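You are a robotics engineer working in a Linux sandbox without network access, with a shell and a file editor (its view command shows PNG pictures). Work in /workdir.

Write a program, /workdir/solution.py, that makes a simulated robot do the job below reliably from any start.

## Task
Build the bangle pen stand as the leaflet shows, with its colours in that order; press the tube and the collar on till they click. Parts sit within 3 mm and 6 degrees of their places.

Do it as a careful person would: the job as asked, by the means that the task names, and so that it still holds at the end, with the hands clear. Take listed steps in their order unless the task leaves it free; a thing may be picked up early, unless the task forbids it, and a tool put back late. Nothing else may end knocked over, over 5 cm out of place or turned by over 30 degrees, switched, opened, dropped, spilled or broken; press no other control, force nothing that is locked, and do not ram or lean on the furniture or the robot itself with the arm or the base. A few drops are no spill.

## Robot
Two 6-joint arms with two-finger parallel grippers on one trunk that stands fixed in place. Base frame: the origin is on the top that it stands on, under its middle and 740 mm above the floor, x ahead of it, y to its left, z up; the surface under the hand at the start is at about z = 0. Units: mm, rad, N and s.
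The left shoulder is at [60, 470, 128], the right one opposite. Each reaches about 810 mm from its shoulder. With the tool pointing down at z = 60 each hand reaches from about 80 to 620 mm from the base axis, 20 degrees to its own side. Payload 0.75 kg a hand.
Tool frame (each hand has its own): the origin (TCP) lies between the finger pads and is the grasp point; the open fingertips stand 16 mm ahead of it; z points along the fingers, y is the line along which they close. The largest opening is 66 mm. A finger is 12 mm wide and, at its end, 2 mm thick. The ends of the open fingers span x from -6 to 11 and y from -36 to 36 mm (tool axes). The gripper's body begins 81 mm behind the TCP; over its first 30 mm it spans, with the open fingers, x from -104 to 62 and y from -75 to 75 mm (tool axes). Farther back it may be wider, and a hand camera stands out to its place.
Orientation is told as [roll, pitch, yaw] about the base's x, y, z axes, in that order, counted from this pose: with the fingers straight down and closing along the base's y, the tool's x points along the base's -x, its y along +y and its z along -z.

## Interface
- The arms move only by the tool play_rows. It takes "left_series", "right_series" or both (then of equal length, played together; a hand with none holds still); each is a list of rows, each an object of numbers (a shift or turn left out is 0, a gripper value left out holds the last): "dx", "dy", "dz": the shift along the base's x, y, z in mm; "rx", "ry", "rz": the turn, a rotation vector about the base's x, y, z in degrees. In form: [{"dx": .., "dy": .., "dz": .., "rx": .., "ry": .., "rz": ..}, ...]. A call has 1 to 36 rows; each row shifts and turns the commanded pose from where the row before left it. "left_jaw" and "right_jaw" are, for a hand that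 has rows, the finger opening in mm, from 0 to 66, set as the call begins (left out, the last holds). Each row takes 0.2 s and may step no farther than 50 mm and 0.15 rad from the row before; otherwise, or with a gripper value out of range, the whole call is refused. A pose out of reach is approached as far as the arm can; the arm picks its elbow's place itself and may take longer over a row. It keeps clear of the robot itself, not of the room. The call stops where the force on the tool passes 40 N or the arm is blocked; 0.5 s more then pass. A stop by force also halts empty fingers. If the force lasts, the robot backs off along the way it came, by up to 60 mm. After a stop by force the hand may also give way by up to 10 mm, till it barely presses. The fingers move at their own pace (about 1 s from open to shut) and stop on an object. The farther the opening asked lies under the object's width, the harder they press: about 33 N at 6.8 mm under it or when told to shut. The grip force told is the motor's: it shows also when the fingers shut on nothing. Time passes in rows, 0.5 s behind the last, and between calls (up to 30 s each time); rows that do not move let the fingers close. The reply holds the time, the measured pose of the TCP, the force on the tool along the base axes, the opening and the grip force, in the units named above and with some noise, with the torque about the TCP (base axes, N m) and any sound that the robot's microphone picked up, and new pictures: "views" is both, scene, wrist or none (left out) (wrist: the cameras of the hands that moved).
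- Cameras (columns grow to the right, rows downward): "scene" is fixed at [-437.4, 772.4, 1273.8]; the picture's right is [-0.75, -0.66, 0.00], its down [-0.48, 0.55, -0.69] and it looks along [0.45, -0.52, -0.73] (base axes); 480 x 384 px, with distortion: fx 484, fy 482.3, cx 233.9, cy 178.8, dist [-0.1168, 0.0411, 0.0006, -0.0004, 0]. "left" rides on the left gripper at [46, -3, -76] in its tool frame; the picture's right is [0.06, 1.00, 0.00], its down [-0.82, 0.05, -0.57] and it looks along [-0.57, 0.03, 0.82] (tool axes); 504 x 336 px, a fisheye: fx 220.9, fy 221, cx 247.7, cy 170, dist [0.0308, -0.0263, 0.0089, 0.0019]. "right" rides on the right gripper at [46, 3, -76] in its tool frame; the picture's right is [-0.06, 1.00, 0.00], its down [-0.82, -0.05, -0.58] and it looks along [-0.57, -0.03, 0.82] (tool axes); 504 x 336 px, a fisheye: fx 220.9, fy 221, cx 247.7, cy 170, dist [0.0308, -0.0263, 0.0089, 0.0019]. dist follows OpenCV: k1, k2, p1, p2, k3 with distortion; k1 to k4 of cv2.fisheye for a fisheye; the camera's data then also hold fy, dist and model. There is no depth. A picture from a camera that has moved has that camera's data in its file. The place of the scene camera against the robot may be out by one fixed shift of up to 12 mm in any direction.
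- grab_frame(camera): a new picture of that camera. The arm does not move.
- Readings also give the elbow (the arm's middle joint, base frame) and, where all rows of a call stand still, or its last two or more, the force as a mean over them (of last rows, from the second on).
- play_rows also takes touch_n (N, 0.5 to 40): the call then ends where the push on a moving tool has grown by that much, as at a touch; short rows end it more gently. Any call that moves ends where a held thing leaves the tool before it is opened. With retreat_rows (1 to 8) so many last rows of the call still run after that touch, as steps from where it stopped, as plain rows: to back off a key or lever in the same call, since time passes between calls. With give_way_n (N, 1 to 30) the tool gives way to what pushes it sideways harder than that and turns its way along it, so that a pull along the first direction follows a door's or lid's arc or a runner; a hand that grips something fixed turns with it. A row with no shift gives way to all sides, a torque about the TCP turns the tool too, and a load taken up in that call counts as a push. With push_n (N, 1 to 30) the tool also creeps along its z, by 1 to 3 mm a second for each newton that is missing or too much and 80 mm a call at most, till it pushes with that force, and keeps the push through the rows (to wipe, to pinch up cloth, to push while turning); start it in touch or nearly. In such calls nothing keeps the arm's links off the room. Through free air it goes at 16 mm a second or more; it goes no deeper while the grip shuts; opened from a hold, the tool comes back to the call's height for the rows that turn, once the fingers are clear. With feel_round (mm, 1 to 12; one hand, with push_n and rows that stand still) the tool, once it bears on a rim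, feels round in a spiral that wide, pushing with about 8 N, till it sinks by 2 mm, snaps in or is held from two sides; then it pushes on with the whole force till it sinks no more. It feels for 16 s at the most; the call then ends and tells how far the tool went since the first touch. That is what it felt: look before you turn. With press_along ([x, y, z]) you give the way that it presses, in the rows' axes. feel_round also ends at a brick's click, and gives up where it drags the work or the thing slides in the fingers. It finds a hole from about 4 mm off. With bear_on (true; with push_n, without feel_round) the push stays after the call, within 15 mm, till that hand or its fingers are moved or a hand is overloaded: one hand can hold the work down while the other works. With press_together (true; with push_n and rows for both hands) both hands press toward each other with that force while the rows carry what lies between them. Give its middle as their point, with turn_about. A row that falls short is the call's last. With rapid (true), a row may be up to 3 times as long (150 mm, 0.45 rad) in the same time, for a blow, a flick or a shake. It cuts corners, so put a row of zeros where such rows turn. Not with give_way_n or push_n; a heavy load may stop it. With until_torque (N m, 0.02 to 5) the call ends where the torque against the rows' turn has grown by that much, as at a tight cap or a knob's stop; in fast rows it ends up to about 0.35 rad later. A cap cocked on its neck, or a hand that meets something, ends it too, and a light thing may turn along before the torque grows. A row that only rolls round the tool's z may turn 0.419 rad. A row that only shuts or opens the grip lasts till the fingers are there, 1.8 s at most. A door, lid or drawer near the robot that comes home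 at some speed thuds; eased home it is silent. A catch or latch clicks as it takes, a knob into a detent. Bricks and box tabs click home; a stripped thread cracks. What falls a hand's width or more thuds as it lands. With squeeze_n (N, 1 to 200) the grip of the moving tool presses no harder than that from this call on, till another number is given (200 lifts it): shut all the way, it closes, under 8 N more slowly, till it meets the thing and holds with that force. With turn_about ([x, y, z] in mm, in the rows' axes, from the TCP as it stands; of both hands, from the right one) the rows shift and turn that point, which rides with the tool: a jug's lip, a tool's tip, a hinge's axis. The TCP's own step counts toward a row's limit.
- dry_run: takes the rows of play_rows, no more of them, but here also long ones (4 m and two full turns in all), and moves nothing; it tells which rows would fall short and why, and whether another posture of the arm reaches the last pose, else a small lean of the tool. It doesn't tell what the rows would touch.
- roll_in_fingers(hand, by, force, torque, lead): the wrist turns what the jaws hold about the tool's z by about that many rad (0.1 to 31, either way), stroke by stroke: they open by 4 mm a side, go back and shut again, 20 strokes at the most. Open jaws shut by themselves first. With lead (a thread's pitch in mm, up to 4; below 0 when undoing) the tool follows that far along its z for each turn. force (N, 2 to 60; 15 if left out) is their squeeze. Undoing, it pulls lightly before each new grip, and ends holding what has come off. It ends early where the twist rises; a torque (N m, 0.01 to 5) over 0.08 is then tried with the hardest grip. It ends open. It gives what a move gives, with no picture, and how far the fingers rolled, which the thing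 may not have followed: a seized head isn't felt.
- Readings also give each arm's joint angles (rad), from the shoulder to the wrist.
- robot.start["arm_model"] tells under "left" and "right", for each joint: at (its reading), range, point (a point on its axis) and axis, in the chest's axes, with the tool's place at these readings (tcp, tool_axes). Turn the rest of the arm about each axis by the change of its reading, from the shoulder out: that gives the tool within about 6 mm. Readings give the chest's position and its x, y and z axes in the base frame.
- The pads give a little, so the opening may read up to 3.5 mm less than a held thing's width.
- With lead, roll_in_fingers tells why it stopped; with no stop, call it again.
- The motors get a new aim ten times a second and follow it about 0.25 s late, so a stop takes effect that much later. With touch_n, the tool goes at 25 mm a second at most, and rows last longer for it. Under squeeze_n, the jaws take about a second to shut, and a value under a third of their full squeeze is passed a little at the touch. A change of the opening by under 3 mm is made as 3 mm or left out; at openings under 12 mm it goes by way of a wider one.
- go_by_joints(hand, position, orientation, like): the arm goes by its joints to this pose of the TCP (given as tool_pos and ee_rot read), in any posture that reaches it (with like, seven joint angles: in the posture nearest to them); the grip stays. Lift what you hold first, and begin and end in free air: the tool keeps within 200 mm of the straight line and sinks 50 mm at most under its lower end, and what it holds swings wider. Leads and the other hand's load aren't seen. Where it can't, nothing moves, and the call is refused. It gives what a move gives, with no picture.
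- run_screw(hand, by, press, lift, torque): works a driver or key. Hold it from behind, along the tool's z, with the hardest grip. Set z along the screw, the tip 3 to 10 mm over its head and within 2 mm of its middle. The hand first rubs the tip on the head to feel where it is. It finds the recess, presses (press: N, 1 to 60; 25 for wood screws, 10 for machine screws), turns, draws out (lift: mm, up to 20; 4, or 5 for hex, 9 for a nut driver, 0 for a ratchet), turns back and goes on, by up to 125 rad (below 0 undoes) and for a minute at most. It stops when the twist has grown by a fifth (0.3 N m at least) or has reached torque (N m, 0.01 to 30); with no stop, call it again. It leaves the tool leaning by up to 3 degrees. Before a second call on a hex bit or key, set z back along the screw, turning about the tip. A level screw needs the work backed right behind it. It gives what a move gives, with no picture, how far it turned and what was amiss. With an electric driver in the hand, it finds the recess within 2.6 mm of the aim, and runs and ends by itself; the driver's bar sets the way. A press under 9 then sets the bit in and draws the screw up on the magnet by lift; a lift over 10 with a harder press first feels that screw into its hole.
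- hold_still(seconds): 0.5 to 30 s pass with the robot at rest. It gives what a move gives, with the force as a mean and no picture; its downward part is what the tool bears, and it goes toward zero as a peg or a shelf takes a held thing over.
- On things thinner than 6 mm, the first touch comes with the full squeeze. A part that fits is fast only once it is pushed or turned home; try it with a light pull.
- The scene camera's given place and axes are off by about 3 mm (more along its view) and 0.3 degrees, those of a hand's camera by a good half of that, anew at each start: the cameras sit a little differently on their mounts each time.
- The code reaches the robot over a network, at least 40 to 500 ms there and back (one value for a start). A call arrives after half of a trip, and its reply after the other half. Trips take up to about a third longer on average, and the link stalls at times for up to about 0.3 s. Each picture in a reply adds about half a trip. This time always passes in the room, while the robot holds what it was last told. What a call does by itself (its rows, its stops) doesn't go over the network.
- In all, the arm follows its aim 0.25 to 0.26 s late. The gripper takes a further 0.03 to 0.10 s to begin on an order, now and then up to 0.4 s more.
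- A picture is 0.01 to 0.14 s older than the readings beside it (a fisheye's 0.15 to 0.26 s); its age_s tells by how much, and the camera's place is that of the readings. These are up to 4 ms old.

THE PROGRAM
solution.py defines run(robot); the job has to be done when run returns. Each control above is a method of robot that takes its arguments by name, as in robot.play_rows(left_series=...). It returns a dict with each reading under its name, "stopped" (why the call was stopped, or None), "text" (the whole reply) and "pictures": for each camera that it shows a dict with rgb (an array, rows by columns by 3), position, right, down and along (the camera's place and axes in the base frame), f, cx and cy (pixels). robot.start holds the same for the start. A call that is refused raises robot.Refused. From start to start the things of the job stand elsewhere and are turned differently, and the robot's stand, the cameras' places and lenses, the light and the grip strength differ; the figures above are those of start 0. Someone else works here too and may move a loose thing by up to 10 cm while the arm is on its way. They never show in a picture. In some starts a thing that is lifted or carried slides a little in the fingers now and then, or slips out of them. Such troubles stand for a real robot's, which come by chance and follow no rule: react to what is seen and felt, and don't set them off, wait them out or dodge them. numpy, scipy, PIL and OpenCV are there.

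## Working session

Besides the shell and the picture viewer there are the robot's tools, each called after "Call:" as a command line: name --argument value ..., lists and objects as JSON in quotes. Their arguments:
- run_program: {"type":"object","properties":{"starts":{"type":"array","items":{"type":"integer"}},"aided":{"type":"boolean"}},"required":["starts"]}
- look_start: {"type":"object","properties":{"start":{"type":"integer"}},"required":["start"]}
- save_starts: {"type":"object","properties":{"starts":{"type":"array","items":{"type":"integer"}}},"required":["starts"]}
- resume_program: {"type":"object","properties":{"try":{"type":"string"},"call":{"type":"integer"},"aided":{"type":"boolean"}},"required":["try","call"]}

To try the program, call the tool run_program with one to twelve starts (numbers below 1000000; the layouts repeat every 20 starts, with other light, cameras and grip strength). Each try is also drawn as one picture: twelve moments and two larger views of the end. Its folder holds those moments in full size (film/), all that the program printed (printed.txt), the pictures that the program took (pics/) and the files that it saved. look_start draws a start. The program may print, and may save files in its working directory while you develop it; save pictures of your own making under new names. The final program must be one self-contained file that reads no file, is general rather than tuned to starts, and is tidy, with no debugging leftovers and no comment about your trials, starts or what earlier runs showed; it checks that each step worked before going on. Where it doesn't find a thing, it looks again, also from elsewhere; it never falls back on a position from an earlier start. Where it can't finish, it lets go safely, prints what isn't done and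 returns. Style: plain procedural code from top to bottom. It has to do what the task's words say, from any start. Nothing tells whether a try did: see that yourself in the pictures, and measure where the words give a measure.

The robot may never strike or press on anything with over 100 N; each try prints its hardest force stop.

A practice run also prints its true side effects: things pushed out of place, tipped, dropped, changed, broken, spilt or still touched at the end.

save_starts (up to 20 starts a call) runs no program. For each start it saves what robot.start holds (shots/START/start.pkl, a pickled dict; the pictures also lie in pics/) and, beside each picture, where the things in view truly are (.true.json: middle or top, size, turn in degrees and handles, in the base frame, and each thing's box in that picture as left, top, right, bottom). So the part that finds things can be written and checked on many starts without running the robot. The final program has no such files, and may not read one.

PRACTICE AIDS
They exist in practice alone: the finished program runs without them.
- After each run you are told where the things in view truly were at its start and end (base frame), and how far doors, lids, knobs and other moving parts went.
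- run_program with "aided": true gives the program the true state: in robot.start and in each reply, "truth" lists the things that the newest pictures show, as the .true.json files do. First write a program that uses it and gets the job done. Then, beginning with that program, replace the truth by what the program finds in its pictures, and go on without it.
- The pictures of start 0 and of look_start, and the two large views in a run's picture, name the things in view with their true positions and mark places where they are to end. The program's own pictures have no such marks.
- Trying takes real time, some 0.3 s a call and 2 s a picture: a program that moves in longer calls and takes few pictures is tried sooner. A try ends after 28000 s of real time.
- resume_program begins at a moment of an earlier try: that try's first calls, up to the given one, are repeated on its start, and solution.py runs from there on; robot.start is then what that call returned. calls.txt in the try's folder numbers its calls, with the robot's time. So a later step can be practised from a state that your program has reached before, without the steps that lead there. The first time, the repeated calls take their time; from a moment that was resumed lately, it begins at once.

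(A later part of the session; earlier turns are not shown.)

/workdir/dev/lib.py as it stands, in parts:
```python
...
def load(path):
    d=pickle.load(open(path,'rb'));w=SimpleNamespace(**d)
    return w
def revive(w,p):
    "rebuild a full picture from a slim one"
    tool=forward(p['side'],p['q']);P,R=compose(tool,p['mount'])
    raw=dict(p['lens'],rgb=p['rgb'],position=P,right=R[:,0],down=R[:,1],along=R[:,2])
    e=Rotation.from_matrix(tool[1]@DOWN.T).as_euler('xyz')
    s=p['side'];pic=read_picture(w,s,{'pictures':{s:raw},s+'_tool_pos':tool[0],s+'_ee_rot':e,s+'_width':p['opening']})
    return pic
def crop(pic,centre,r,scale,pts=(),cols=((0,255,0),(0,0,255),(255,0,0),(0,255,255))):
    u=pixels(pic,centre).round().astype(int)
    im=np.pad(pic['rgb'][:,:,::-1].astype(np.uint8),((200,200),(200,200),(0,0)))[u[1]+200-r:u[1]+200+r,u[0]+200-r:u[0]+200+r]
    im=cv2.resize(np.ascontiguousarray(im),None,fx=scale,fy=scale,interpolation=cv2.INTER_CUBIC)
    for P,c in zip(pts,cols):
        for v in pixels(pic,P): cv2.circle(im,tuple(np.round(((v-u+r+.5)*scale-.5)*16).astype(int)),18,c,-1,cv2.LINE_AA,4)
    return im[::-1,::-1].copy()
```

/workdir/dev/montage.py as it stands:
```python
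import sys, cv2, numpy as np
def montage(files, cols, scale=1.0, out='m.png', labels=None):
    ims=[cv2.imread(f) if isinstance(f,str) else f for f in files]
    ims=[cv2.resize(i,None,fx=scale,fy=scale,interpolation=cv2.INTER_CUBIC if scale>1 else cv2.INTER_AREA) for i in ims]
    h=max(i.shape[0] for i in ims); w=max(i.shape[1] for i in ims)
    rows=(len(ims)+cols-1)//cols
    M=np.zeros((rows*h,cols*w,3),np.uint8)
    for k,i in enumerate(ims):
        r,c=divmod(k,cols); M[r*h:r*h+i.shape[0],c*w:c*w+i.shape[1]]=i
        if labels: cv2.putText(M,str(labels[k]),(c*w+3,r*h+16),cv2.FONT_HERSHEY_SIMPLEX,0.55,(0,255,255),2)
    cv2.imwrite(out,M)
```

```bash
cd /workdir && cat src/p5_plan.py src/p6_steps.py
```

```text
# ---------------------------------------------------------------- room for the arms

# Radius and half height.
SIZES = dict(dict.fromkeys(BANGLES + [SPARE], (29.5, 7.5)), foot=(53, 13), collar=(29.5, 5.5), tube=(24.5, 42),
             divider=(21.5, 46))
LEAFLET_LEAN = np.radians(27)


def hand_points(opening):
    """Points on the outside of the fingers, the gripper's body, its camera and the wrist (tool frame)."""
    points = [(x, sign * (opening / 2 + y), 16 - back) for back in (0, 6, 13, 22, 35, 52, 74) for sign in (1, -1)
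              for x in (-6 - .35 * back, 0, min(8 + .27 * back, 25)) for y in (.1 * back, 2.2 + .42 * back)]
    points += itertools.product((-45, -12, 22), (-75, -45, -15, 15, 45, 75), (-81, -111))
    points += itertools.product((-104, -75), (-22, 0, 22), (-81, -111))
    points += itertools.product((32, 62), (-24, 0, 24), (-68, -90, -115))
    points += [(50 * np.cos(a), 50 * np.sin(a), z) for a in np.arange(8) * np.pi / 4 for z in (-150, -190, -230)]
    return np.array(points, float)


FINGER_POINTS = 84
WIDE, NARROW = 66, 16
HAND_POINTS = {opening: hand_points(opening) for opening in (WIDE, NARROW)}


def body_points(pose, opening=WIDE):
    return HAND_POINTS[opening] @ pose[1].T + pose[0]


def part_points(name, pose):
    radius, half = SIZES[name]
    return np.vstack([circle(radius, height, 8)[0] for height in (-half, 0, half)]) @ pose[1].T + pose[0]


def gap_to(points, name, pose):
    local = (points - pose[0]) @ pose[1]
    out, up = np.hypot(local[:, 0], local[:, 1]) - SIZES[name][0], abs(local[:, 2]) - SIZES[name][1]
    return (np.hypot(np.maximum(out, 0), np.maximum(up, 0)) + np.minimum(np.maximum(out, up), 0)).min()


def ground(w, points):
    """Height of the board or the table under some points."""
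    return BOARD_TOP * (abs(points[..., :2] - w.parts['foot'][0][:2] - [40, 0]) < [143, 283]).all(-1)


def clearance(w, points, but=()):
    """The least gap from some points to the parts, the robot's mast and the leaflet, which leans behind the board."""
    x, y, z = points.T
    behind = w.parts['foot'][0][0] + 195 - x
    mast = np.hypot(x + .4 * np.maximum(z - 80, 0), y) - np.interp(z, (80, 130), (54, 32))
    gaps = [(behind * np.cos(LEAFLET_LEAN) + z * np.sin(LEAFLET_LEAN)).min(), mast.min()]
    return min(gaps + [gap_to(points, name, pose) for name, pose in w.parts.items() if name not in but])


def strain(side, q):
    """How awkward a posture is: 0 is easy, and infinite where a joint, the wrist's lock or the elbow's room forbids it."""
    if q is None:
        return np.inf
    margins = np.r_[q - JOINT_LOW, JOINT_HIGH - q, q[2] - .3, q[4] - .2]
    elbow_out = 470 - (300 * np.sin(q[1]) + 59.5 * np.cos(q[1]) - 59.5) * np.sin(q[0])
    if margins.min() < .07 or elbow_out > (550 if side == 'right' else 620):
        return np.inf
    return 60 * (np.maximum(.45 - margins, 0) ** 2).sum() + .5 * abs(q[5]) + abs(q[3])


def strain_at(w, side, *poses):
    return max(strain(side, true_joints(w, side, pose)) for pose in poses)


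def other(side):
    return 'left' if side == 'right' else 'right'


def path_is_clear(w, side, path):
    """Whether the hand, with what it holds, keeps off everything along a joint path."""
    held = w.held.get(side)
    for q in path[1::2]:
        pose = true_pose(w, side, q)
        points = body_points(pose)
        if held:
            points = np.vstack([points, part_points(held.name, compose(pose, held.pose))])
        if clearance(w, points) < 14 or points[:, 2].min() < 35 or strain(side, q) == np.inf:
            return False
    return True


def travel(w, side, pose, **options):
    """Goes to a true pose: straight up, across by the joints at a height where the way is clear, and straight down."""
    start, end = true_pose(w, side), true_joints(w, side, pose)
    if end is None:
        raise Trouble('a place is out of reach')
    near = norm(pose[0] - start[0]) < 60 and norm(rotvec(pose[1] @ start[1].T)) < .6
    for height in (0, 140, 170, 200, 250)[not near:]:
        ends = [[true_joints(w, side, raised(p, up)) for up in np.linspace(0, max(height - p[0][2], 0), 5)] for p in (start, pose)]
        rise, sink = ([q for q in column[1:] if strain(side, q) < np.inf] for column in ends)
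        corners = [w.arms[side].q] + rise + ([home_joints(side)] if height > 200 else []) + sink[::-1] + [end]
        path = np.vstack([joint_path(a, b) for a, b in zip(corners, corners[1:]) if abs(a - b).max() > 1e-6] or [end])
        if path_is_clear(w, side, path[:-1]):
            break
    return follow(w, side, path, **options)


def home_joints(side):
    return joints_for(side, (np.array([300, 360 * SIDES[side], 230.]), aim(-.4 * SIDES[side])))


def park(w, side):
    if abs(w.arms[side].q - home_joints(side)).max() > .1:
        travel(w, side, true_pose(w, side, home_joints(side)))


# ---------------------------------------------------------------- choice of grips

def end_grip(name, lean, depth=None):
    """The tool's pose in a part's frame, over its top: across a round part, or on the faces of one vane of the divider."""
    axes = aim(0, lean)
    aside = 13.5 - 8 * lean if name == 'divider' else 0
    return Z * (depth or GRIP_DEPTH[name]) - X * aside - 15 * axes[:, 2], axes


def turns_of(name):
    """The turns about its axis at which a part may be held, and may end."""
    return np.radians(np.arange(0, 360, 90 if name == 'divider' else 10))


def spun(pose, turn):
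    """A pose turned about its own z."""
    return pose[0], pose[1] @ rot(Z * turn)


def over_foot(w, height, turn=0.):
    return np.r_[w.parts['foot'][0][:2], height], rot(Z * turn)


def plan_placing(w, side, name, grip):
    """The cost of putting a part in its place with this grip, and the part's best turn about the stand's axis."""
    options = []
    for turn in turns_of(name):
        low, high = (compose(over_foot(w, height, turn), grip) for height in (SEAT[name], ABOVE[name]))
        cost = strain_at(w, side, low, high)
        if cost < np.inf:
            points = body_points(low)
            gap = min(clearance(w, points, w.built + [name]), clearance(w, points[FINGER_POINTS:], [name]) + 8)
            options.append((cost + 3 * max(15 - gap, 0) + 100 * (gap < 3), turn))
    return min(options, default=(np.inf, 0.))


def grasp_cost(w, side, name, pose):
    """The cost of taking a part with the tool at `pose`, coming from above."""
    cost = strain_at(w, side, pose, raised(pose, HOVER))
    if cost == np.inf:
        return cost
    points = body_points(pose, NARROW if name == 'divider' else WIDE)
    gap = min(clearance(w, points + Z * up, [name]) for up in (0, HOVER / 2, HOVER))
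    low = (points[:, 2] - ground(w, points))
    return cost + 2 * max(14 - gap, 0) + 100 * (gap < 2) + 100 * (low.min() < .5 or low[36:].min() < 8)


def plan_top_grasp(w, name):
    """The arm, the grip and the turn about the part's axis for taking an upright part and putting it in its place."""
    options = []
    for side, lean in itertools.product(SIDES, np.radians([0, 7, 14, 21, 28] + ([] if name == 'divider' else [-7, -14, -21]))):
        grip = end_grip(name, lean)
        placing = plan_placing(w, side, name, grip)[0]
        if placing < np.inf:
            options += [(placing + 25 * abs(lean) + grasp_cost(w, side, name, compose(spun(w.parts[name], turn), grip)), side,
                         compose(spun(ORIGIN, turn), grip)) for turn in turns_of(name)]
    return cheapest(options, name)


def cheapest(options, name):
    best = min(options, key=lambda option: option[0], default=[np.inf])
    if best[0] >= 100:
        raise Trouble(f'there is no room to take the {name}')
    return best[1:]


def plan_side_grasp(w, name):
    """The arm and the grip for taking a lying part across its lower half, so that the other hand can take its top."""
    position, axes = w.parts[name]
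    heading = np.arctan2(axes[1, 2], axes[0, 2])
    options = []
    for side in SIDES:
        placing = min(plan_placing(w, other(side), name, end_grip(name, lean))[0] + 25 * lean
                      for lean in np.radians([0, 7, 14, 21]))
        for along, lean, roll, cant in itertools.product((-14, -24, -6), np.radians([0, 15, 30, -15]), (0, np.pi),
                                                         np.radians([0, 15, -15, 30, -30])):
            tool = rot(axes[:, 2] * cant) @ aim(heading, lean, roll)
            pose = position + along * axes[:, 2] - 7 * tool[:, 2], tool
            cost = placing + grasp_cost(w, side, name, pose) + abs(along + 14) / 4 + 5 * abs(lean) + 10 * abs(cant) + 5 * (lean < 0)
            options.append((cost, side, compose(inverse(w.parts[name]), pose)))
    return cheapest(options, name)


def plan_handover(w, giver):
    """Where the held part is offered top first, and the other hand's grip on it."""
    held, taker = w.held[giver], other(giver)
    name, turns = held.name, np.radians(np.arange(0, 360, 15))
    lean = min(np.radians([0, 7, 14, 21]), key=lambda a: plan_placing(w, taker, name, end_grip(name, a))[0] + 25 * a)
    grips = [compose(spun(ORIGIN, turn), end_grip(name, lean)) for turn in turns_of(name)]
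    pair_gaps = [norm(body_points(grip)[:, None] - body_points(inverse(held.pose))).min() for grip in grips]
    options = []
    for x, z, heading, rise in itertools.product((220, 280, 340), (130, 170), np.radians([60, 90, 120]), np.radians([15, 35, 55])):
        part = np.array([x, 0., z]), rot(Z * heading * SIDES[taker]) @ rot(Y * (np.pi / 2 - rise))
        giving, turn = min((strain_at(w, giver, compose(spun(part, turn), inverse(held.pose))), turn) for turn in turns)
        if giving == np.inf:
            continue
        part = spun(part, turn)
        backed = part[0] + HOVER * part[1][:, 2], part[1]
        taking, k = min((strain_at(w, taker, compose(part, grip), compose(backed, grip)) + 2 * max(22 - pair_gaps[k], 0), k)
                        for k, grip in enumerate(grips))
        points = np.vstack([body_points(compose(part, inverse(held.pose))), body_points(compose(part, grips[k])),
                            body_points(compose(backed, grips[k])), part_points(name, part)])
        gap = min(clearance(w, points), points[:, 2].min() - BOARD_TOP)
        options.append((giving + taking + z / 40 + 2 * max(30 - gap, 0) + 100 * (gap < 12), part, grips[k]))
    return cheapest(options, name)


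# ---------------------------------------------------------------- looking around

# Places of the left tool (the right one mirrors them): x, y, z, then heading, lean and roll in degrees.
SURVEY = [(320, 250, 220, 10, 20, 20), (330, 290, 190, -50, 0, -30), (210, 300, 220, 25, -22, 0), (170, 230, 200, -35, -12, 0),
          (200, 60, 200, -85, -10, 0), (330, 40, 200, -35, 15, 0), (300, 150, 190, -130, -15, 0)]


def survey_pose(side, view):
    x, y, z, heading, lean, roll = view
    s = SIDES[side]
    return np.array([x, s * y, z]), aim(*np.radians([s * heading, lean, s * roll]))


def survey(w):
    """Looks over the board with both hands, calibrates them and finds the parts."""
    replies = [(side, w.reply) for side in SIDES]
    follow(w, 'right', joint_path(w.arms['right'].q, home_joints('right')))
    for side in SIDES:
        for view in SURVEY:
            follow(w, side, joint_path(w.arms[side].q, joints_for(side, survey_pose(side, view))), rest=2, views='wrist')
            replies.append((side, w.reply))
        follow(w, side, joint_path(w.arms[side].q, home_joints(side)))
    w.pics = [read_picture(w, side, reply) for side, reply in replies]
    for side in SIDES:
        calibrate_camera(w, side)
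    w.pics = [read_picture(w, side, reply) for side, reply in replies]
    first_calibration(w)
    for name in ('tube', 'divider'):
        find(w, w.pics, name)


def held_part(w, side):
    """Name and pose of the part in a hand."""
    held = w.held[side]
    return held.name, compose(true_pose(w, side), held.pose)


def refit(w, pic, name):
    """Fits a loose part near its noted place."""
    position, axes = w.parts[name]
    if name in ROUND_PARTS:
        return refit_round([pic], name, position)
    if name == 'tube':
        return refit_tube([pic], w.parts[name])
    return best_fit([pic], name, [w.parts[name]], [6, 6, 2, .02, .02, .15])


def observe(w, side):
    """Takes a picture, refines the calibration with it, and notes loose parts that have been moved into its view."""
    pic = look(w, side)
    scene = hidden(pic, [held_part(w, hand) for hand in w.held] + [(name, w.parts[name]) for name in w.built[1:]])
    confirmed = add_sightings(w, scene)
    pic['sightings'] = scene['sightings']
    calibrate(w, [2, 1, 1])
    scene['pose'] = pic['pose']
    for name in set(ROUND_PARTS + ['divider']) - set(confirmed + w.built + [held.name for held in w.held.values()]):
        if name == 'divider' and name in w.parts and refit(w, scene, name):
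            continue
        fit = seek(w, [scene], name)
        if fit and fit.match > .7 and fit.view > .7 and norm(fit.pose[0] - pic['pose'][0]) < 330:
            note_part(w, name, fit.pose)
    return pic, scene


def search(w, name, near):
    """Looks for a part from several places, first with the hand that is nearer to where it was."""
    for side in sorted(SIDES, key=lambda side: -SIDES[side] * near[1]):
        park(w, other(side))
        for view in sorted(SURVEY, key=lambda view: norm(survey_pose(side, view)[0] - near)):
            travel(w, side, survey_pose(side, view), rest=2, jaw=WIDE)
            if find(w, [observe(w, side)[1]], name):
                return
    raise Trouble(f'the {name} is not to be seen')


def measure_held(w, side):
    """Takes a picture and measures how the part sits in the hand; raises Trouble if it is gone."""
    held = w.held[side]
    pic, scene = observe(w, side)
    view = dict(pic, pose=compose(inverse(true_pose(w, side)), pic['pose']))
    slack = [4, .7, 4, .03, .15, .03] if held.name == 'divider' else [4, 1, 4, .06, .15, .1]
    best = fit_part([view], held.name, held.pose, slack, (8, 5, 3, 2))
    if best.match < .6:
        for x, z, pitch in itertools.product((0, -6, 6), (0, 6), (0, -.25, .25)):
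            guess = compose((np.array([x, 0, z + 10]), rot(Y * pitch)), (held.pose[0] - 10 * Z, held.pose[1]))
            best = max(best, fit_part([view], held.name, guess, slack, (8, 5, 3, 2)), key=lambda fit: fit.match)
    if best.match < .4 or norm(best.pose[0] - held.pose[0]) > 20 or (held.name != 'divider' and w.arms[side].opening < 40):
        raise Trouble(f'the {held.name} is not in the hand')
    held.pose = best.pose
    return scene


def stand_axis(w, scene):
    """Where a picture shows the stand's axis: at the tube's mouth if that is open to view, else at the foot."""
    place = w.parts['foot'][0]
    foot = fit_part([scene], 'foot', w.parts['foot'], [3, 3, .7, .005, .005, .005], (6, 3, 2))
    if foot.view > .4 and foot.match > .55:
        place = foot.pose[0]
    return place[:2]
```

```bash
cd /workdir && cat src/p7_handle.py src/p8_run.py dev/dbg.py dev/res.sh dev/lib.py dev/sheet.py
```

```text
# ---------------------------------------------------------------- handling the parts

def forget(w, name):
    w.mark_of.pop(name, None)
    return w.parts.pop(name, None)


def close_on(w, side, name, pose):
    """Shuts the fingers on a part that is at `pose`."""
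    opening = set_jaw(w, side, 0, squeeze_n=SQUEEZE[name])
    if name != 'divider' and abs(opening + 1 - 2 * SIZES[name][0]) > 4:
        raise Trouble(f'the fingers have missed the {name}')
    position, axes = compose(inverse(true_pose(w, side)), pose)
    w.held[side] = SimpleNamespace(name=name, pose=(position * [1, 0, 1], axes))


def let_go(w, side, way, distance, opening=WIDE):
    """Opens the fingers and draws the hand back against the way it came."""
    set_jaw(w, side, opening)
    w.held.pop(side, None)
    straight(w, side, backed(true_pose(w, side), way, distance))


def reach_for(w, side, name, grip):
    """Brings the open hand round a loose part, looking twice on the way. Gives the part's pose, or None if it has moved."""
    planned = pose = w.parts[name]
    way = -pose[1][:, 2] if pose[1][2, 2] > .7 else -Z
    park(w, other(side))
    travel(w, side, backed(compose(pose, grip), way, HOVER), rest=2, jaw=WIDE)
    for distance in (22, None):
        scene = observe(w, side)[1]
        fit = refit(w, scene, name)
        if not fit:
            forget(w, name)
            find(w, [scene], name)
            return None
        pose = fit.pose
        if norm(pose[0] - planned[0]) > 8 or norm(rotvec(pose[1] @ planned[1].T)) > .2:
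            note_part(w, name, pose)
            return None
        if distance:
            straight(w, side, backed(compose(pose, grip), way, distance), rest=2)
    if name == 'divider':
        set_jaw(w, side, NARROW)
    if glide(w, side, compose(pose, grip), way=way, size=6) > 4:
        raise Trouble(f'something stops the fingers above the {name}')
    return pose


def hand_over(w, giver):
    """Offers the held part top first, and takes it with the other hand."""
    taker, name = other(giver), w.held[giver].name
    part, grip = plan_handover(w, giver)
    travel(w, giver, compose(part, inverse(w.held[giver].pose)), rest=2)
    measure_held(w, giver)
    part = held_part(w, giver)[1]
    way = -part[1][:, 2]
    travel(w, taker, backed(compose(part, grip), way, HOVER), rest=2, jaw=WIDE)
    for distance in (30, None):
        fit = fit_part([observe(w, taker)[0]], name, part, [4, 4, 4, .05, .05, .05], (12, 6, 3, 2))
        if fit.match < .4:
            raise Trouble(f'the {name} is not where it was offered')
        part, way = fit.pose, -fit.pose[1][:, 2]
        if distance:
            straight(w, taker, backed(compose(part, grip), way, distance), rest=2)
    glide(w, taker, compose(part, grip), way=way, size=8)
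    close_on(w, taker, name, part)
    let_go(w, giver, true_pose(w, giver)[1][:, 2], 55)
    measure_held(w, taker)
    park(w, giver)
    return taker


def pick_up(w, name):
    """Takes a loose part, and gives the arm that then holds it by its top."""
    near = w.parts['foot'][0]
    for _ in range(6):
        if name not in w.parts:
            search(w, name, near)
        near, upright = w.parts[name][0], w.parts[name][1][2, 2] > .7
        side, grip = plan_top_grasp(w, name) if upright else plan_side_grasp(w, name)
        pose = reach_for(w, side, name, grip)
        if pose:
            close_on(w, side, name, pose)
            forget(w, name)
            straight(w, side, raised(true_pose(w, side), HOVER), rest=2)
            measure_held(w, side)
            return side if upright else hand_over(w, side)
    raise Trouble(f'the {name} is not where it was seen')


def put_on(w, side, name):
    """Lowers the held part into its place on the stand, and lets go."""
    held = w.held[side]
    cost, turn = plan_placing(w, side, name, inverse(held.pose))
    if cost >= 100:
        raise Trouble(f'the {name} is held awkwardly')
    centre = w.parts['foot'][0][:2]

    def tool_for(height):
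        return compose((np.r_[centre, height], rot(Z * turn)), inverse(held.pose))

    def lower_to(height, size):
        return glide(w, side, tool_for(height), held.pose[0] - SIZES[name][1] * held.pose[1][:, 2], size=size)

    travel(w, side, tool_for(ABOVE[name]), rest=2)
    for attempt in range(6):
        centre = stand_axis(w, measure_held(w, side))
        lower_to(ENTRY[name] + 10, 6)
        centre = stand_axis(w, measure_held(w, side))
        lower_to(max(ENTRY[name] - 10, SEAT[name]), 4)
        measure_held(w, side)
        position, axes = held_part(w, side)[1]
        if position[2] < ENTRY[name] - 4 and axes[2, 2] > .98:
            break
        straight(w, side, raised(true_pose(w, side), ENTRY[name] + 18 - position[2]), rest=2)
    else:
        raise Trouble(f'the {name} does not go on')
    lower_to(SEAT[name] + 8, 12)
    lower_to(SEAT[name] - .5, 5)
    let_go(w, side, -Z, ABOVE[name] - SEAT[name], NARROW if name == 'divider' else WIDE)
    w.parts[name] = over_foot(w, SEAT[name])
    w.built.append(name)


def press_home(w, name):
    """Presses the tube or the collar with the fingertips, harder and harder, till it clicks."""
    depth, opening = {'tube': (28, 22), 'collar': (5.5, 46)}[name]
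    options = [(plan_placing(w, side, name, end_grip(name, lean, depth)), side, lean)
               for side in SIDES for lean in np.radians([0, 7, 14])]
    (_, turn), side, lean = min(options, key=lambda option: option[0][0] + 25 * option[2])
    grip = end_grip(name, lean, depth)
    park(w, other(side))
    travel(w, side, compose(over_foot(w, ABOVE[name], turn), grip), rest=2, jaw=WIDE)
    pose = compose((np.r_[stand_axis(w, observe(w, side)[1]), SEAT[name]], rot(Z * turn)), grip)
    set_jaw(w, side, opening, squeeze_n=200)
    glide(w, side, raised(pose, -2))
    for force in (8, 16, 24, 32):
        press(w, side, raised(pose, miss(w, side, pose, 16 * Z)[2]), force)
        if w.sounds:
            break
    straight(w, side, raised(pose, ABOVE[name] - SEAT[name]))


def run(robot):
    w = SimpleNamespace(robot=robot, reply=robot.start, arms={side: new_arm(side, robot.start) for side in SIDES},
                        pics=[], marks=[], mark_of={}, parts={}, held={}, built=['foot'], sounds=[])
    survey(w)
    for name in ['tube'] + BANGLES + ['divider', 'collar']:
        w.sounds = []
        put_on(w, pick_up(w, name), name)
        if name in ('tube', 'collar'):
            press_home(w, name)
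    for side in SIDES:
        park(w, side)


# ======== dev only
import pickle,time,os,traceback
np.set_printoptions(precision=1,suppress=True,linewidth=200)
class Spy:
    def __init__(s,robot,n=0): s.r=robot;s.n=n;s.start=robot.start;s.Refused=robot.Refused;s.log=[];s.truth={}
    def __getattr__(s,k):
        def f(**kw):
            r=getattr(s.r,k)(**kw);s.n+=1
            s.log.append((s.n,k,kw,{a:b for a,b in r.items() if a!='pictures'}))
            for t in r.get('truth') or []: s.truth[t['name']]=t
            extra=[l for l in r['text'].split('\n') if not l.startswith(('left_','right_','clock','chest','left joints','right joints','truth'))]
            if r['stopped'] or extra: print(f'   !![{s.n}]',r['stopped'],'|',' / '.join(extra)[:300])
            return r
        return f
def slim(p): return {k:(v.astype(np.uint8) if k=='rgb' else v) for k,v in p.items() if k not in('maps','plan','saturation','hue','free')}
def checkpoint(w,tag):
    d={k:v for k,v in vars(w).items() if k not in('robot','reply')}
    d['pics']=[{k:v for k,v in slim(p).items() if k!='rgb'} for p in w.pics];d['n']=w.robot.n
    pickle.dump(d,open(f'ck_{tag}.pkl','wb'));print('== checkpoint',tag,'call',w.robot.n,'t',w.reply['clock'])
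def restore(robot,path):
    d=pickle.load(open(path,'rb'));w=SimpleNamespace(**d);w.robot=Spy(robot,d['n']);w.reply=robot.start
    for a in w.arms.values():
        if not hasattr(a,'offset'): a.offset=np.zeros(6)
    if not hasattr(w,'sounds'): w.sounds=[]
    return w
def dump(w):
    pickle.dump(dict(log=w.robot.log,pics=[slim(p) for p in w.pics if 'rgb' in p],arms=w.arms,parts=w.parts,notes=NOTES),open('log.pkl','wb'))
NOTES=[]
def draw(pic,items,scale=2):
    im=cv2.resize(np.ascontiguousarray(pic['rgb'][:,:,::-1].astype(np.uint8)),None,fx=scale,fy=scale,interpolation=cv2.INTER_CUBIC)
    for name,pose in items:
        sh=SHAPES[name] if isinstance(name,str) else name
        P=outline(sh,compose(inverse(pose),pic['pose'])[0])[0]
        for u in pixels(pic,P@pose[1].T+pose[0]): cv2.circle(im,tuple(np.round(((u+.5)*scale-.5)*16).astype(int)),12,(0,255,0),-1,cv2.LINE_AA,4)
    return im[::-1,::-1].copy()
def show(w,tag,pic,*items): cv2.imwrite(f'v{w.robot.n:03d}_{tag}.jpg',draw(pic,items))
def fmt(pose): return f'{pose[0]} {np.degrees(rotvec(pose[1]))}'
def tilt(pose): return f'{pose[0]} ax{pose[1][:,2]*57.3}'
def status(w,side,tag=''):
    r=w.reply;print(f'   {tag} [{w.robot.n}] tcp',true_pose(w,side)[0],'lag',(read_pose(r,side)[0]-w.arms[side].command[0]),'F',r[side+'_wrist_force'],'w',r[side+'_width'],r[side+'_grip_force'])
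def truth(w,name):
    for k,t in w.robot.truth.items():
        if name in k and 'thin' not in k: return t['centre'],t['tilt'],t['yaw'],t['foot_top_z']
def wrap(fn,before=None,after=None):
    f=globals()[fn]
    def g(*a,**k):
        if before: before(*a,**k)
        try: r=f(*a,**k)
        except Trouble as e:
            if not getattr(e,'told',0): print('   XX',fn,e);e.told=1
            raise
        if after: after(r,*a,**k)
        return r
    globals()[fn]=g
LAST={}
def _fit(r,pics,name,*a,**k):
    if name not in LAST or r.match>LAST[name].match: LAST[name]=r
wrap('fit_part',after=_fit)
def _held(r,w,side):
    n,P=held_part(w,side);f=LAST.get(n);foot=np.r_[w.parts['foot'][0][:2],0]
    print(f'  [{w.robot.n}] held',side[0],n,tilt(w.held[side].pose),'m%.2f v%.2f'%(f.match,f.view),'| rel',tilt((P[0]-foot,P[1])),'w',w.arms[side].opening,truth(w,n) or '')
    NOTES.append(('held',w.robot.n,len(w.pics)-1,n,w.held[side].pose,P,truth(w,n),truth(w,'foot')))
    show(w,'held_'+n,w.pics[-1],(n,P),('foot',w.parts['foot']))
wrap('measure_held',lambda w,s:LAST.clear(),_held)
def _refit(r,w,pic,name):
    if TARGET[0]==name:
        print(f'  [{w.robot.n}] refit',name,r and (tilt(r.pose),r.pose[0]-w.parts[name][0],round(float(r.match),2),round(float(r.view),2)),truth(w,name) or '')
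        show(w,'see_'+name,pic,(name,r.pose if r else w.parts[name]))
wrap('refit',after=_refit)
TARGET=[None]
def _pick(w,name): TARGET[0]=name;checkpoint(w,name)
wrap('pick_up',_pick)
wrap('put_on',lambda w,s,n:checkpoint(w,'put_'+n))
wrap('press_home',lambda w,n:checkpoint(w,'press_'+n))
wrap('reach_for',lambda w,s,n,g:print('  reach',s,n,'lean %.0f'%np.degrees(angle(g[1][:,2],-Z))))
wrap('close_on',None,lambda r,w,s,n,p:status(w,s,'closed'))
wrap('glide',None,lambda r,w,s,p,point=16*Z,**k:print(f'   [{w.robot.n}] glide {r:.1f}',miss(w,s,p,point)))
wrap('press',None,lambda r,w,s,p,F,**k:status(w,s,f'press {F}'))
wrap('stand_axis',None,lambda r,w,s:print('   axis',r-w.parts['foot'][0][:2]))
def _note(w,name,pose):
    if name in w.parts and len(w.pics)>16 and norm(w.parts[name][0]-pose[0])>4: print('   MOVED',name,w.parts[name][0],pose[0],truth(w,name) or '')
wrap('note_part',_note)
wrap('search',lambda w,n,p:print('  SEARCH',n,p))
W=[]
wrap('survey',lambda w:(W.append(w),setattr(w,'robot',Spy(w.robot))),lambda r,w:print({n:p[0] for n,p in w.parts.items()}))
_run=run
def run(robot):
    try: _run(robot)
    finally: dump(W[0])
#!/bin/bash
# res.sh RUN TAG : builds solution.py that continues from a checkpoint
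cd /workdir
R=$(ls -d runs/$1* | head -1)
cat src/p*.py dev/dbg.py > solution.py
cat >> solution.py <<F
def run(robot):
    w=restore(robot,'/workdir/$R/ck_$2.pkl');tag='$2'
    try:
        if tag.startswith('put_'):
            name=tag[4:];put_on(w,list(w.held)[0],name)
        if tag.startswith(('put_','press_')) and tag.split('_')[1] in('tube','collar'): press_home(w,tag.split('_')[1])
        for name in ['tube']+BANGLES+['divider','collar']:
            if name not in w.built:
                w.sounds=[];put_on(w,pick_up(w,name),name)
                if name in ('tube','collar'): press_home(w,name)
        for side in SIDES: park(w,side)
    finally: dump(w)
F
grep "checkpoint $2 " $R/printed.txt; echo $R
import sys,pickle,glob,time,os
src=''.join(open(f).read() for f in sorted(glob.glob('/workdir/src/p*.py')))
open('/tmp/lib_src.py','w').write(src)
exec(compile(src,'/tmp/lib_src.py','exec'))
from montage import montage
np.set_printoptions(precision=2,suppress=True,linewidth=190)
def truth_of(L):
    T={}
    for t in L:
        for n in list(COLOURS):
            if (n+' silk' in t['name']) or (n in('tube','divider','collar','foot') and n in t['name']): T[n]=t
    return T
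def true_pos(t): return np.array([t['centre'][0],t['centre'][1],(sum(t['foot_top_z'])/2+t['centre'][2])/2],float)
def draw(pic,items,scale=2,crop=None):
    im=cv2.resize(np.ascontiguousarray(pic['rgb'][:,:,::-1].astype(np.uint8)),None,fx=scale,fy=scale,interpolation=cv2.INTER_CUBIC)
    for it in items:
        name,pose=it[:2];col=it[2] if len(it)>2 else (0,255,0)
        sh=SHAPES[name] if isinstance(name,str) else name
        P=outline(sh,compose(inverse(pose),pic['pose'])[0])[0]
        for u in pixels(pic,P@pose[1].T+pose[0]): cv2.circle(im,tuple(np.round(((u+.5)*scale-.5)*16).astype(int)),10,col,-1,cv2.LINE_AA,4)
    if crop is not None:
        u=(pixels(pic,crop[0])*scale).astype(int);r=int(crop[1]*scale)
        im=np.pad(im,((r+400,r+400),(r+400,r+400),(0,0)))[u[1]+400:u[1]+400+2*r,u[0]+400:u[0]+400+2*r]
    return im[::-1,::-1].copy()
def load(path):
    d=pickle.load(open(path,'rb'));w=SimpleNamespace(**d)
    return w
def revive(w,p):
    "rebuild a full picture from a slim one"
    tool=forward(p['side'],p['q']);P,R=compose(tool,p['mount'])
    raw=dict(p['lens'],rgb=p['rgb'],position=P,right=R[:,0],down=R[:,1],along=R[:,2])
    e=Rotation.from_matrix(tool[1]@DOWN.T).as_euler('xyz')
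    s=p['side'];pic=read_picture(w,s,{'pictures':{s:raw},s+'_tool_pos':tool[0],s+'_ee_rot':e,s+'_width':p['opening']})
    return pic
def crop(pic,centre,r,scale,pts=(),cols=((0,255,0),(0,0,255),(255,0,0),(0,255,255))):
    u=pixels(pic,centre).round().astype(int)
    im=np.pad(pic['rgb'][:,:,::-1].astype(np.uint8),((200,200),(200,200),(0,0)))[u[1]+200-r:u[1]+200+r,u[0]+200-r:u[0]+200+r]
    im=cv2.resize(np.ascontiguousarray(im),None,fx=scale,fy=scale,interpolation=cv2.INTER_CUBIC)
    for P,c in zip(pts,cols):
        for v in pixels(pic,P): cv2.circle(im,tuple(np.round(((v-u+r+.5)*scale-.5)*16).astype(int)),18,c,-1,cv2.LINE_AA,4)
    return im[::-1,::-1].copy()
import cv2,glob,sys,numpy as np
run=glob.glob(f'/workdir/runs/{sys.argv[1]}*')[0]
fs=sorted(glob.glob(run+'/v[0-9]*.jpg'))
sel=[f for f in fs if any(a in f.split('/')[-1] for a in sys.argv[2:])][-12:] if len(sys.argv)>2 else fs[-12:]
ims=[]
for f in sel:
    im=cv2.imread(f)[90:,210:-210].copy();cv2.putText(im,f.split('/')[-1],(5,20),0,.7,(0,255,255),2);ims.append(im)
c=min(len(ims),3 if len(ims)<=6 else 4)
while len(ims)%c: ims.append(ims[0]*0)
im=np.vstack([np.hstack(ims[k:k+c]) for k in range(0,len(ims),c)])
if im.shape[1]>1900: im=cv2.resize(im,None,fx=1900/im.shape[1],fy=1900/im.shape[1],interpolation=cv2.INTER_AREA)
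cv2.imwrite('/workdir/m.png',im)
```

```bash
cd /workdir && ls runs | tail -8 && ls runs/018*/ | head -50 && cat runs/018*/printed.txt | cut -c1-220 | tail -90
```

```text
013_start103
013_start104
014_start102
014_start103
015_start100
016_start100
017_start100
018_start100
calls.txt
ck_collar.pkl
ck_divider.pkl
ck_press_collar.pkl
ck_put_collar.pkl
ck_put_divider.pkl
film
film.png
log.pkl
pics
printed.txt
solution.py
v237_see_divider.jpg
v239_see_divider.jpg
v247_held_divider.jpg
v250_held_divider.jpg
v255_held_divider.jpg
v261_held_divider.jpg
v273_see_collar.jpg
v275_see_collar.jpg
v282_held_collar.jpg
v284_held_collar.jpg
v291_held_collar.jpg
v300_held_collar.jpg
v302_held_collar.jpg
v304_held_collar.jpg
v313_held_collar.jpg
v315_held_collar.jpg
v317_held_collar.jpg
v326_held_collar.jpg
== checkpoint divider call 234 t 451.4
  reach left divider lean 0
  [237] refit divider ('[434.   68.7  57.2] ax[-0.1  0.1 57.3]', array([ 0.1,  0.9, -1.1]), 0.78, 0.99) ([433.0, 65.0, 58.0], 0, -107.0, [12.0, 104.0])
  [237] refit divider ('[434.   68.7  57.2] ax[-0.1  0.1 57.3]', array([ 0.1,  0.9, -1.1]), 0.78, 0.99) ([433.0, 65.0, 58.0], 0, -107.0, [12.0, 104.0])
  [239] refit divider ('[434.   68.7  57.2] ax[-0.2  0.1 57.3]', array([ 0.2,  1. , -1.1]), 0.82, 0.99) ([433.0, 65.0, 58.0], 0, -107.0, [12.0, 104.0])
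  [239] refit divider ('[434.   68.7  57.2] ax[-0.2  0.1 57.3]', array([ 0.2,  1. , -1.1]), 0.82, 0.99) ([433.0, 65.0, 58.0], 0, -107.0, [12.0, 104.0])
   [244] glide -1.2 [ 0.   0.4 -1.2]
   closed [245] tcp [419.8  74.5 103.2] lag [ -1.4   3.  -23.6] F [-1.7, 0.2, -0.5] w 1.0 30.7
  [247] held l divider [-13.1  -2.4  44.8] ax[  0.8   0.3 -57.3] m0.89 v0.51 | rel [127.7  25.4 106.5] ax[-0.4  0.5 57.3] w 1.0 ([431.0, 65.0, 107.0], 1, -107.0, [61.0, 153.0])
== checkpoint put_divider call 247 t 478.0
  [250] held l divider [-13.8  -0.4  48.1] ax[  0.9   0.1 -57.3] m0.98 v0.54 | rel [  0.9  -0.2 175. ] ax[-0.3 -0.2 57.3] w 1.0 ([304.0, 42.0, 179.0], 1, 180.0, [133.0, 225.0])
   axis [-0.1 -0.3]
   [254] glide -2.7 [ 0.3 -0.2 -2.7]
  [255] held l divider [-14.   -0.   46.8] ax[  0.1   0.5 -57.3] m1.00 v0.50 | rel [ -0.3   0.5 166.8] ax[-0.3  0.1 57.3] w 1.0 ([303.0, 43.0, 170.0], 0, 180.0, [123.0, 216.0])
   axis [-0.1 -0.2]
   [260] glide -0.6 [-0.4 -0.5 -0.6]
  [261] held l divider [-14.3   0.1  47.1] ax[  0.3   0.1 -57.3] m0.83 v0.51 | rel [ -0.8  -0.6 147.1] ax[-0.8  0.5 57.3] w 1.0 ([302.0, 42.0, 150.0], 1, 179.0, [104.0, 197.0])
   [266] glide -1.3 [ 0.4  0.1 -1.3]
   [268] glide -0.4 [ 0.  -0.1 -0.4]
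== checkpoint collar call 270 t 516.7
  reach right collar lean 7
  [273] refit collar ('[ 447.6 -116.7   19.6] ax[-0.2  0.1 57.3]', array([-0.7, -0. ,  2.4]), 0.87, 0.99) ([447.0, -120.0, 18.0], 0, 36.0, [12.0, 23.0])
  [275] refit collar ('[ 447.3 -117.    19.8] ax[-0.1 -0.1 57.3]', array([-1. , -0.3,  2.5]), 0.84, 0.99) ([447.0, -120.0, 18.0], 0, 36.0, [12.0, 23.0])
   [279] glide -0.2 [ 0.3 -0.1 -0.2]
   closed [280] tcp [ 445.1 -119.5   30.4] lag [-4.3  2.2 -7.1] F [-1.1, -0.6, 3.9] w 57.8 13.8
  [282] held r collar [-1.9 -1.2 10.9] ax[ -5.7  -0.1 -57. ] m0.67 v0.87 | rel [ 146.  -161.    71.7] ax[-0.9 -1.  57.3] w 57.8 ([450.0, -121.0, 69.0], 0, 36.0, [64.0, 75.0])
== checkpoint put_collar call 282 t 537.6
  [284] held r collar [-1.9 -0.7 10.9] ax[ -6.3  -0.4 -57. ] m0.77 v0.87 | rel [ -0.4   1.2 157.7] ax[ 0.4 -0.  57.3] w 57.8 ([302.0, 42.0, 155.0], 1, 66.0, [149.0, 161.0])
   axis [-0.2  1.8]
   [290] glide 0.8 [-0.9 -0.3  0.8]
  [291] held r collar [-2.  -0.6 10.8] ax[ -6.1   0.2 -57. ] m0.82 v0.87 | rel [ -1.1   1.6 128.4] ax[-0.5 -0.5 57.3] w 57.8 ([302.0, 42.0, 126.0], 0, 66.0, [120.0, 131.0])
   axis [-0.3  1.9]
   [299] glide 0.7 [0.4 0.6 0.7]
  [300] held r collar [-1.9 -0.7  8.2] ax[ -7.5  -0.1 -56.8] m0.77 v0.85 | rel [  0.    2.  113.6] ax[-0.2 -0.8 57.3] w 57.8 ([303.0, 43.0, 111.0], 0, 64.0, [105.0, 116.0])
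  [302] held r collar [-2.1 -0.9  8. ] ax[ -7.4  -0.1 -56.8] m0.81 v0.85 | rel [  1.    3.4 133.5] ax[-0.1 -0.9 57.3] w 57.8 ([304.0, 44.0, 130.0], 0, 65.0, [125.0, 136.0])
   axis [0.1 2.7]
   [303] glide -3.0 [ 0.3  0.3 -3. ]
  [304] held r collar [-1.9 -0.6  8.3] ax[ -7.4  -0.1 -56.8] m0.87 v0.85 | rel [  0.1   2.8 124.2] ax[ 0.1 -0.7 57.3] w 57.8 ([303.0, 44.0, 122.0], 0, 65.0, [116.0, 127.0])
   axis [-0.2  2.6]
   [312] glide 1.4 [0.5 0.1 1.4]
  [313] held r collar [-2.1 -0.7  6.7] ax[ -8.7   0.1 -56.6] m0.81 v0.84 | rel [  0.2   2.3 113.6] ax[-0.2 -0.7 57.3] w 57.4 ([303.0, 43.0, 111.0], 0, 63.0, [105.0, 116.0])
  [315] held r collar [-1.6 -0.6  6.7] ax[ -8.8   0.3 -56.6] m0.82 v0.84 | rel [  0.5   3.  136.1] ax[-0.2 -0.6 57.3] w 57.4 ([304.0, 44.0, 133.0], 0, 63.0, [128.0, 139.0])
   axis [-0.   2.7]
   [316] glide -0.0 [ 0.2  0.2 -0. ]
  [317] held r collar [-1.8 -0.9  6.7] ax[ -8.6   0.3 -56.6] m0.80 v0.84 | rel [  0.4   2.9 127.6] ax[-0.  -0.9 57.3] w 57.4 ([303.0, 44.0, 125.0], 0, 63.0, [119.0, 131.0])
   axis [0.1 2.6]
   [325] glide 2.8 [0.3 0.2 2.8]
  [326] held r collar [-1.5 -0.8  6.4] ax[ -9.8   0.5 -56.4] m0.80 v0.83 | rel [  0.1   2.2 113.4] ax[-0.7 -0.9 57.3] w 57.4 ([303.0, 43.0, 111.0], 0, 62.0, [105.0, 116.0])
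   [326] glide -5.1 [ 0.  -0.2 -5.1]
   [329] glide 2.9 [0.1 0.3 2.9]
== checkpoint press_collar call 331 t 600.6
   axis [-0.   2.6]
   [346] glide 4.0 [ 0.9 -0.5  4. ]
   press 8 [347] tcp [303.9  46.2 132.6] lag [ 1.6 -2.3  3.9] F [-2.3, 5.1, 11.8] w 45.9 0.0
   press 16 [348] tcp [303.8  46.5 132.4] lag [ 3.  -4.6 13. ] F [-0.2, 1.2, 16.4] w 45.9 0.1
   !![349] None | heard: snap
   press 24 [349] tcp [304.1  46.2 131.4] lag [ 5.  -7.7 21.1] F [3.8, -5.9, 26.7] w 45.9 0.1
```

View /workdir/start0/pics/000_scene.png

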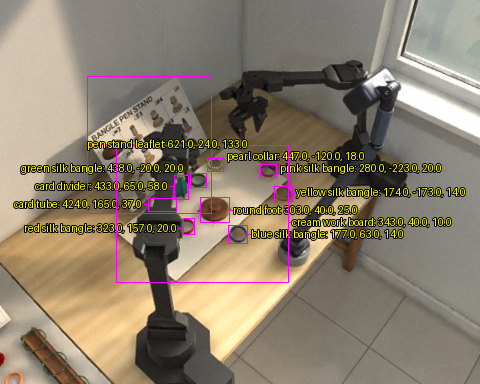

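```bash
cd /workdir && cat dev/s8.py && cat > dev/c2.py <<'E'
from lib import *
w=load(glob.glob('/workdir/runs/018*/log.pkl')[0])
print(len(w.pics),[ (n[1],n[2]) for n in w.notes])
w.parts['foot']
pics=[revive(w,p) for p in w.pics]
ims=[]
col=(np.array([447.4,-117,17.5]),np.eye(3))
for i,p in enumerate(pics):
    print(i,p['side'],p['pose'][0],p['opening'])
for i in (6,7):
    ims.append(crop(pics[i],col[0],70 if i==6 else 85,5)[:700,:700] if 0 else cv2.resize(crop(pics[i],col[0],85,5),(850,850)))
cv2.imwrite('/workdir/m.png',np.hstack(ims))
E
cd dev && python3 c2.py; grep -h "closed" ../runs/017*/printed.txt | cut -c1-160
```

```text
from lib import *
D=pickle.load(open(sys.argv[1]+'/log.pkl','rb'))
st=pickle.load(open('../runs/006_start100/log.pkl','rb'))[0][1]
C={s:new_arm(s,st).command for s in SIDES};R={s:[] for s in SIDES}
for n,k,kw,r in D['log']:
    for s in SIDES:
        if s+'_series' in kw:
            for row in kw[s+'_series']:
                if row: C[s]=(C[s][0]+[row['dx'],row['dy'],row['dz']],rot(np.radians([row['rx'],row['ry'],row['rz']]))@C[s][1])
            q=joints_for(s,read_pose(r,s));(p,_),P,W=chain(s,q);J=np.vstack([np.cross(W,p-P).T/1000,W.T])
            R[s].append(np.r_[joints_for(s,C[s])-q,J.T@np.r_[r[s+'_wrist_force'],r[s+'_torque']],n])
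for s in SIDES:
    A=np.array(R[s])
    for j in range(6):
        M=np.c_[A[:,j],np.ones(len(A))];x=np.linalg.lstsq(M,-A[:,6+j],rcond=None)[0]
        print(s,j,'K %.1f Nm/rad off %.1f mrad rms %.3f range'%(x[0],-x[1]/x[0]*1000,np.std(M@x+A[:,6+j])),A[:,j].min()*1000//1,A[:,j].max()*1000//1)
print((A[-16:,:6]*1000).round());print(A[-16:,6:12])
19 [(247, 61), (250, 62), (255, 63), (261, 64), (282, 67), (284, 68), (291, 69), (300, 70), (302, 71), (304, 72), (313, 73), (315, 74), (317, 75), (326, 76)]
0 left [377.41  80.81 231.37] 66.0
1 left [376.42  82.42 204.78] 66.0
2 left [375.57  83.12 228.97] 1.0
3 left [302.24 100.5  301.4 ] 1.0
4 left [300.12 103.21 290.71] 1.0
5 left [299.78 102.73 271.14] 1.0
6 right [ 406.08 -155.49  149.15] 66.0
7 right [ 405.71 -153.93  124.71] 66.0
8 right [ 404.71 -153.73  152.84] 57.8
9 right [282.72  -7.96 239.6 ] 57.8
10 right [281.55  -8.75 209.93] 57.8
11 right [282.44  -9.81 190.8 ] 57.8
12 right [283.86  -8.45 210.4 ] 57.8
13 right [283.26  -8.92 201.65] 57.8
14 right [282.46 -10.69 188.11] 57.4
15 right [283.03  -9.99 210.56] 57.4
16 right [283.08 -10.09 202.17] 57.4
17 right [281.34 -12.25 186.22] 57.4
18 left [279.62  80.   249.03] 66.0
   closed [149] tcp [437.1 -18.1  32.2] lag [-3.   0.2 -9.8] F [-2.8, -3.1, 4.3] w 57.1 13.0
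   closed [183] tcp [175.8  65.4  25. ] lag [-0.2  1.1 -5. ] F [-0.4, -1.9, 4.3] w 57.8 14.1
   closed [213] tcp [ 279.2 -221.7   30.6] lag [-2.3  0.5 -3.8] F [1.5, 1.4, 5.1] w 57.4 14.1
   closed [242] tcp [422.4  71.  127.2] lag [-1.5  2.1 -8.2] F [-1.4, 1.2, 1.3] w 0.0 5.5
```

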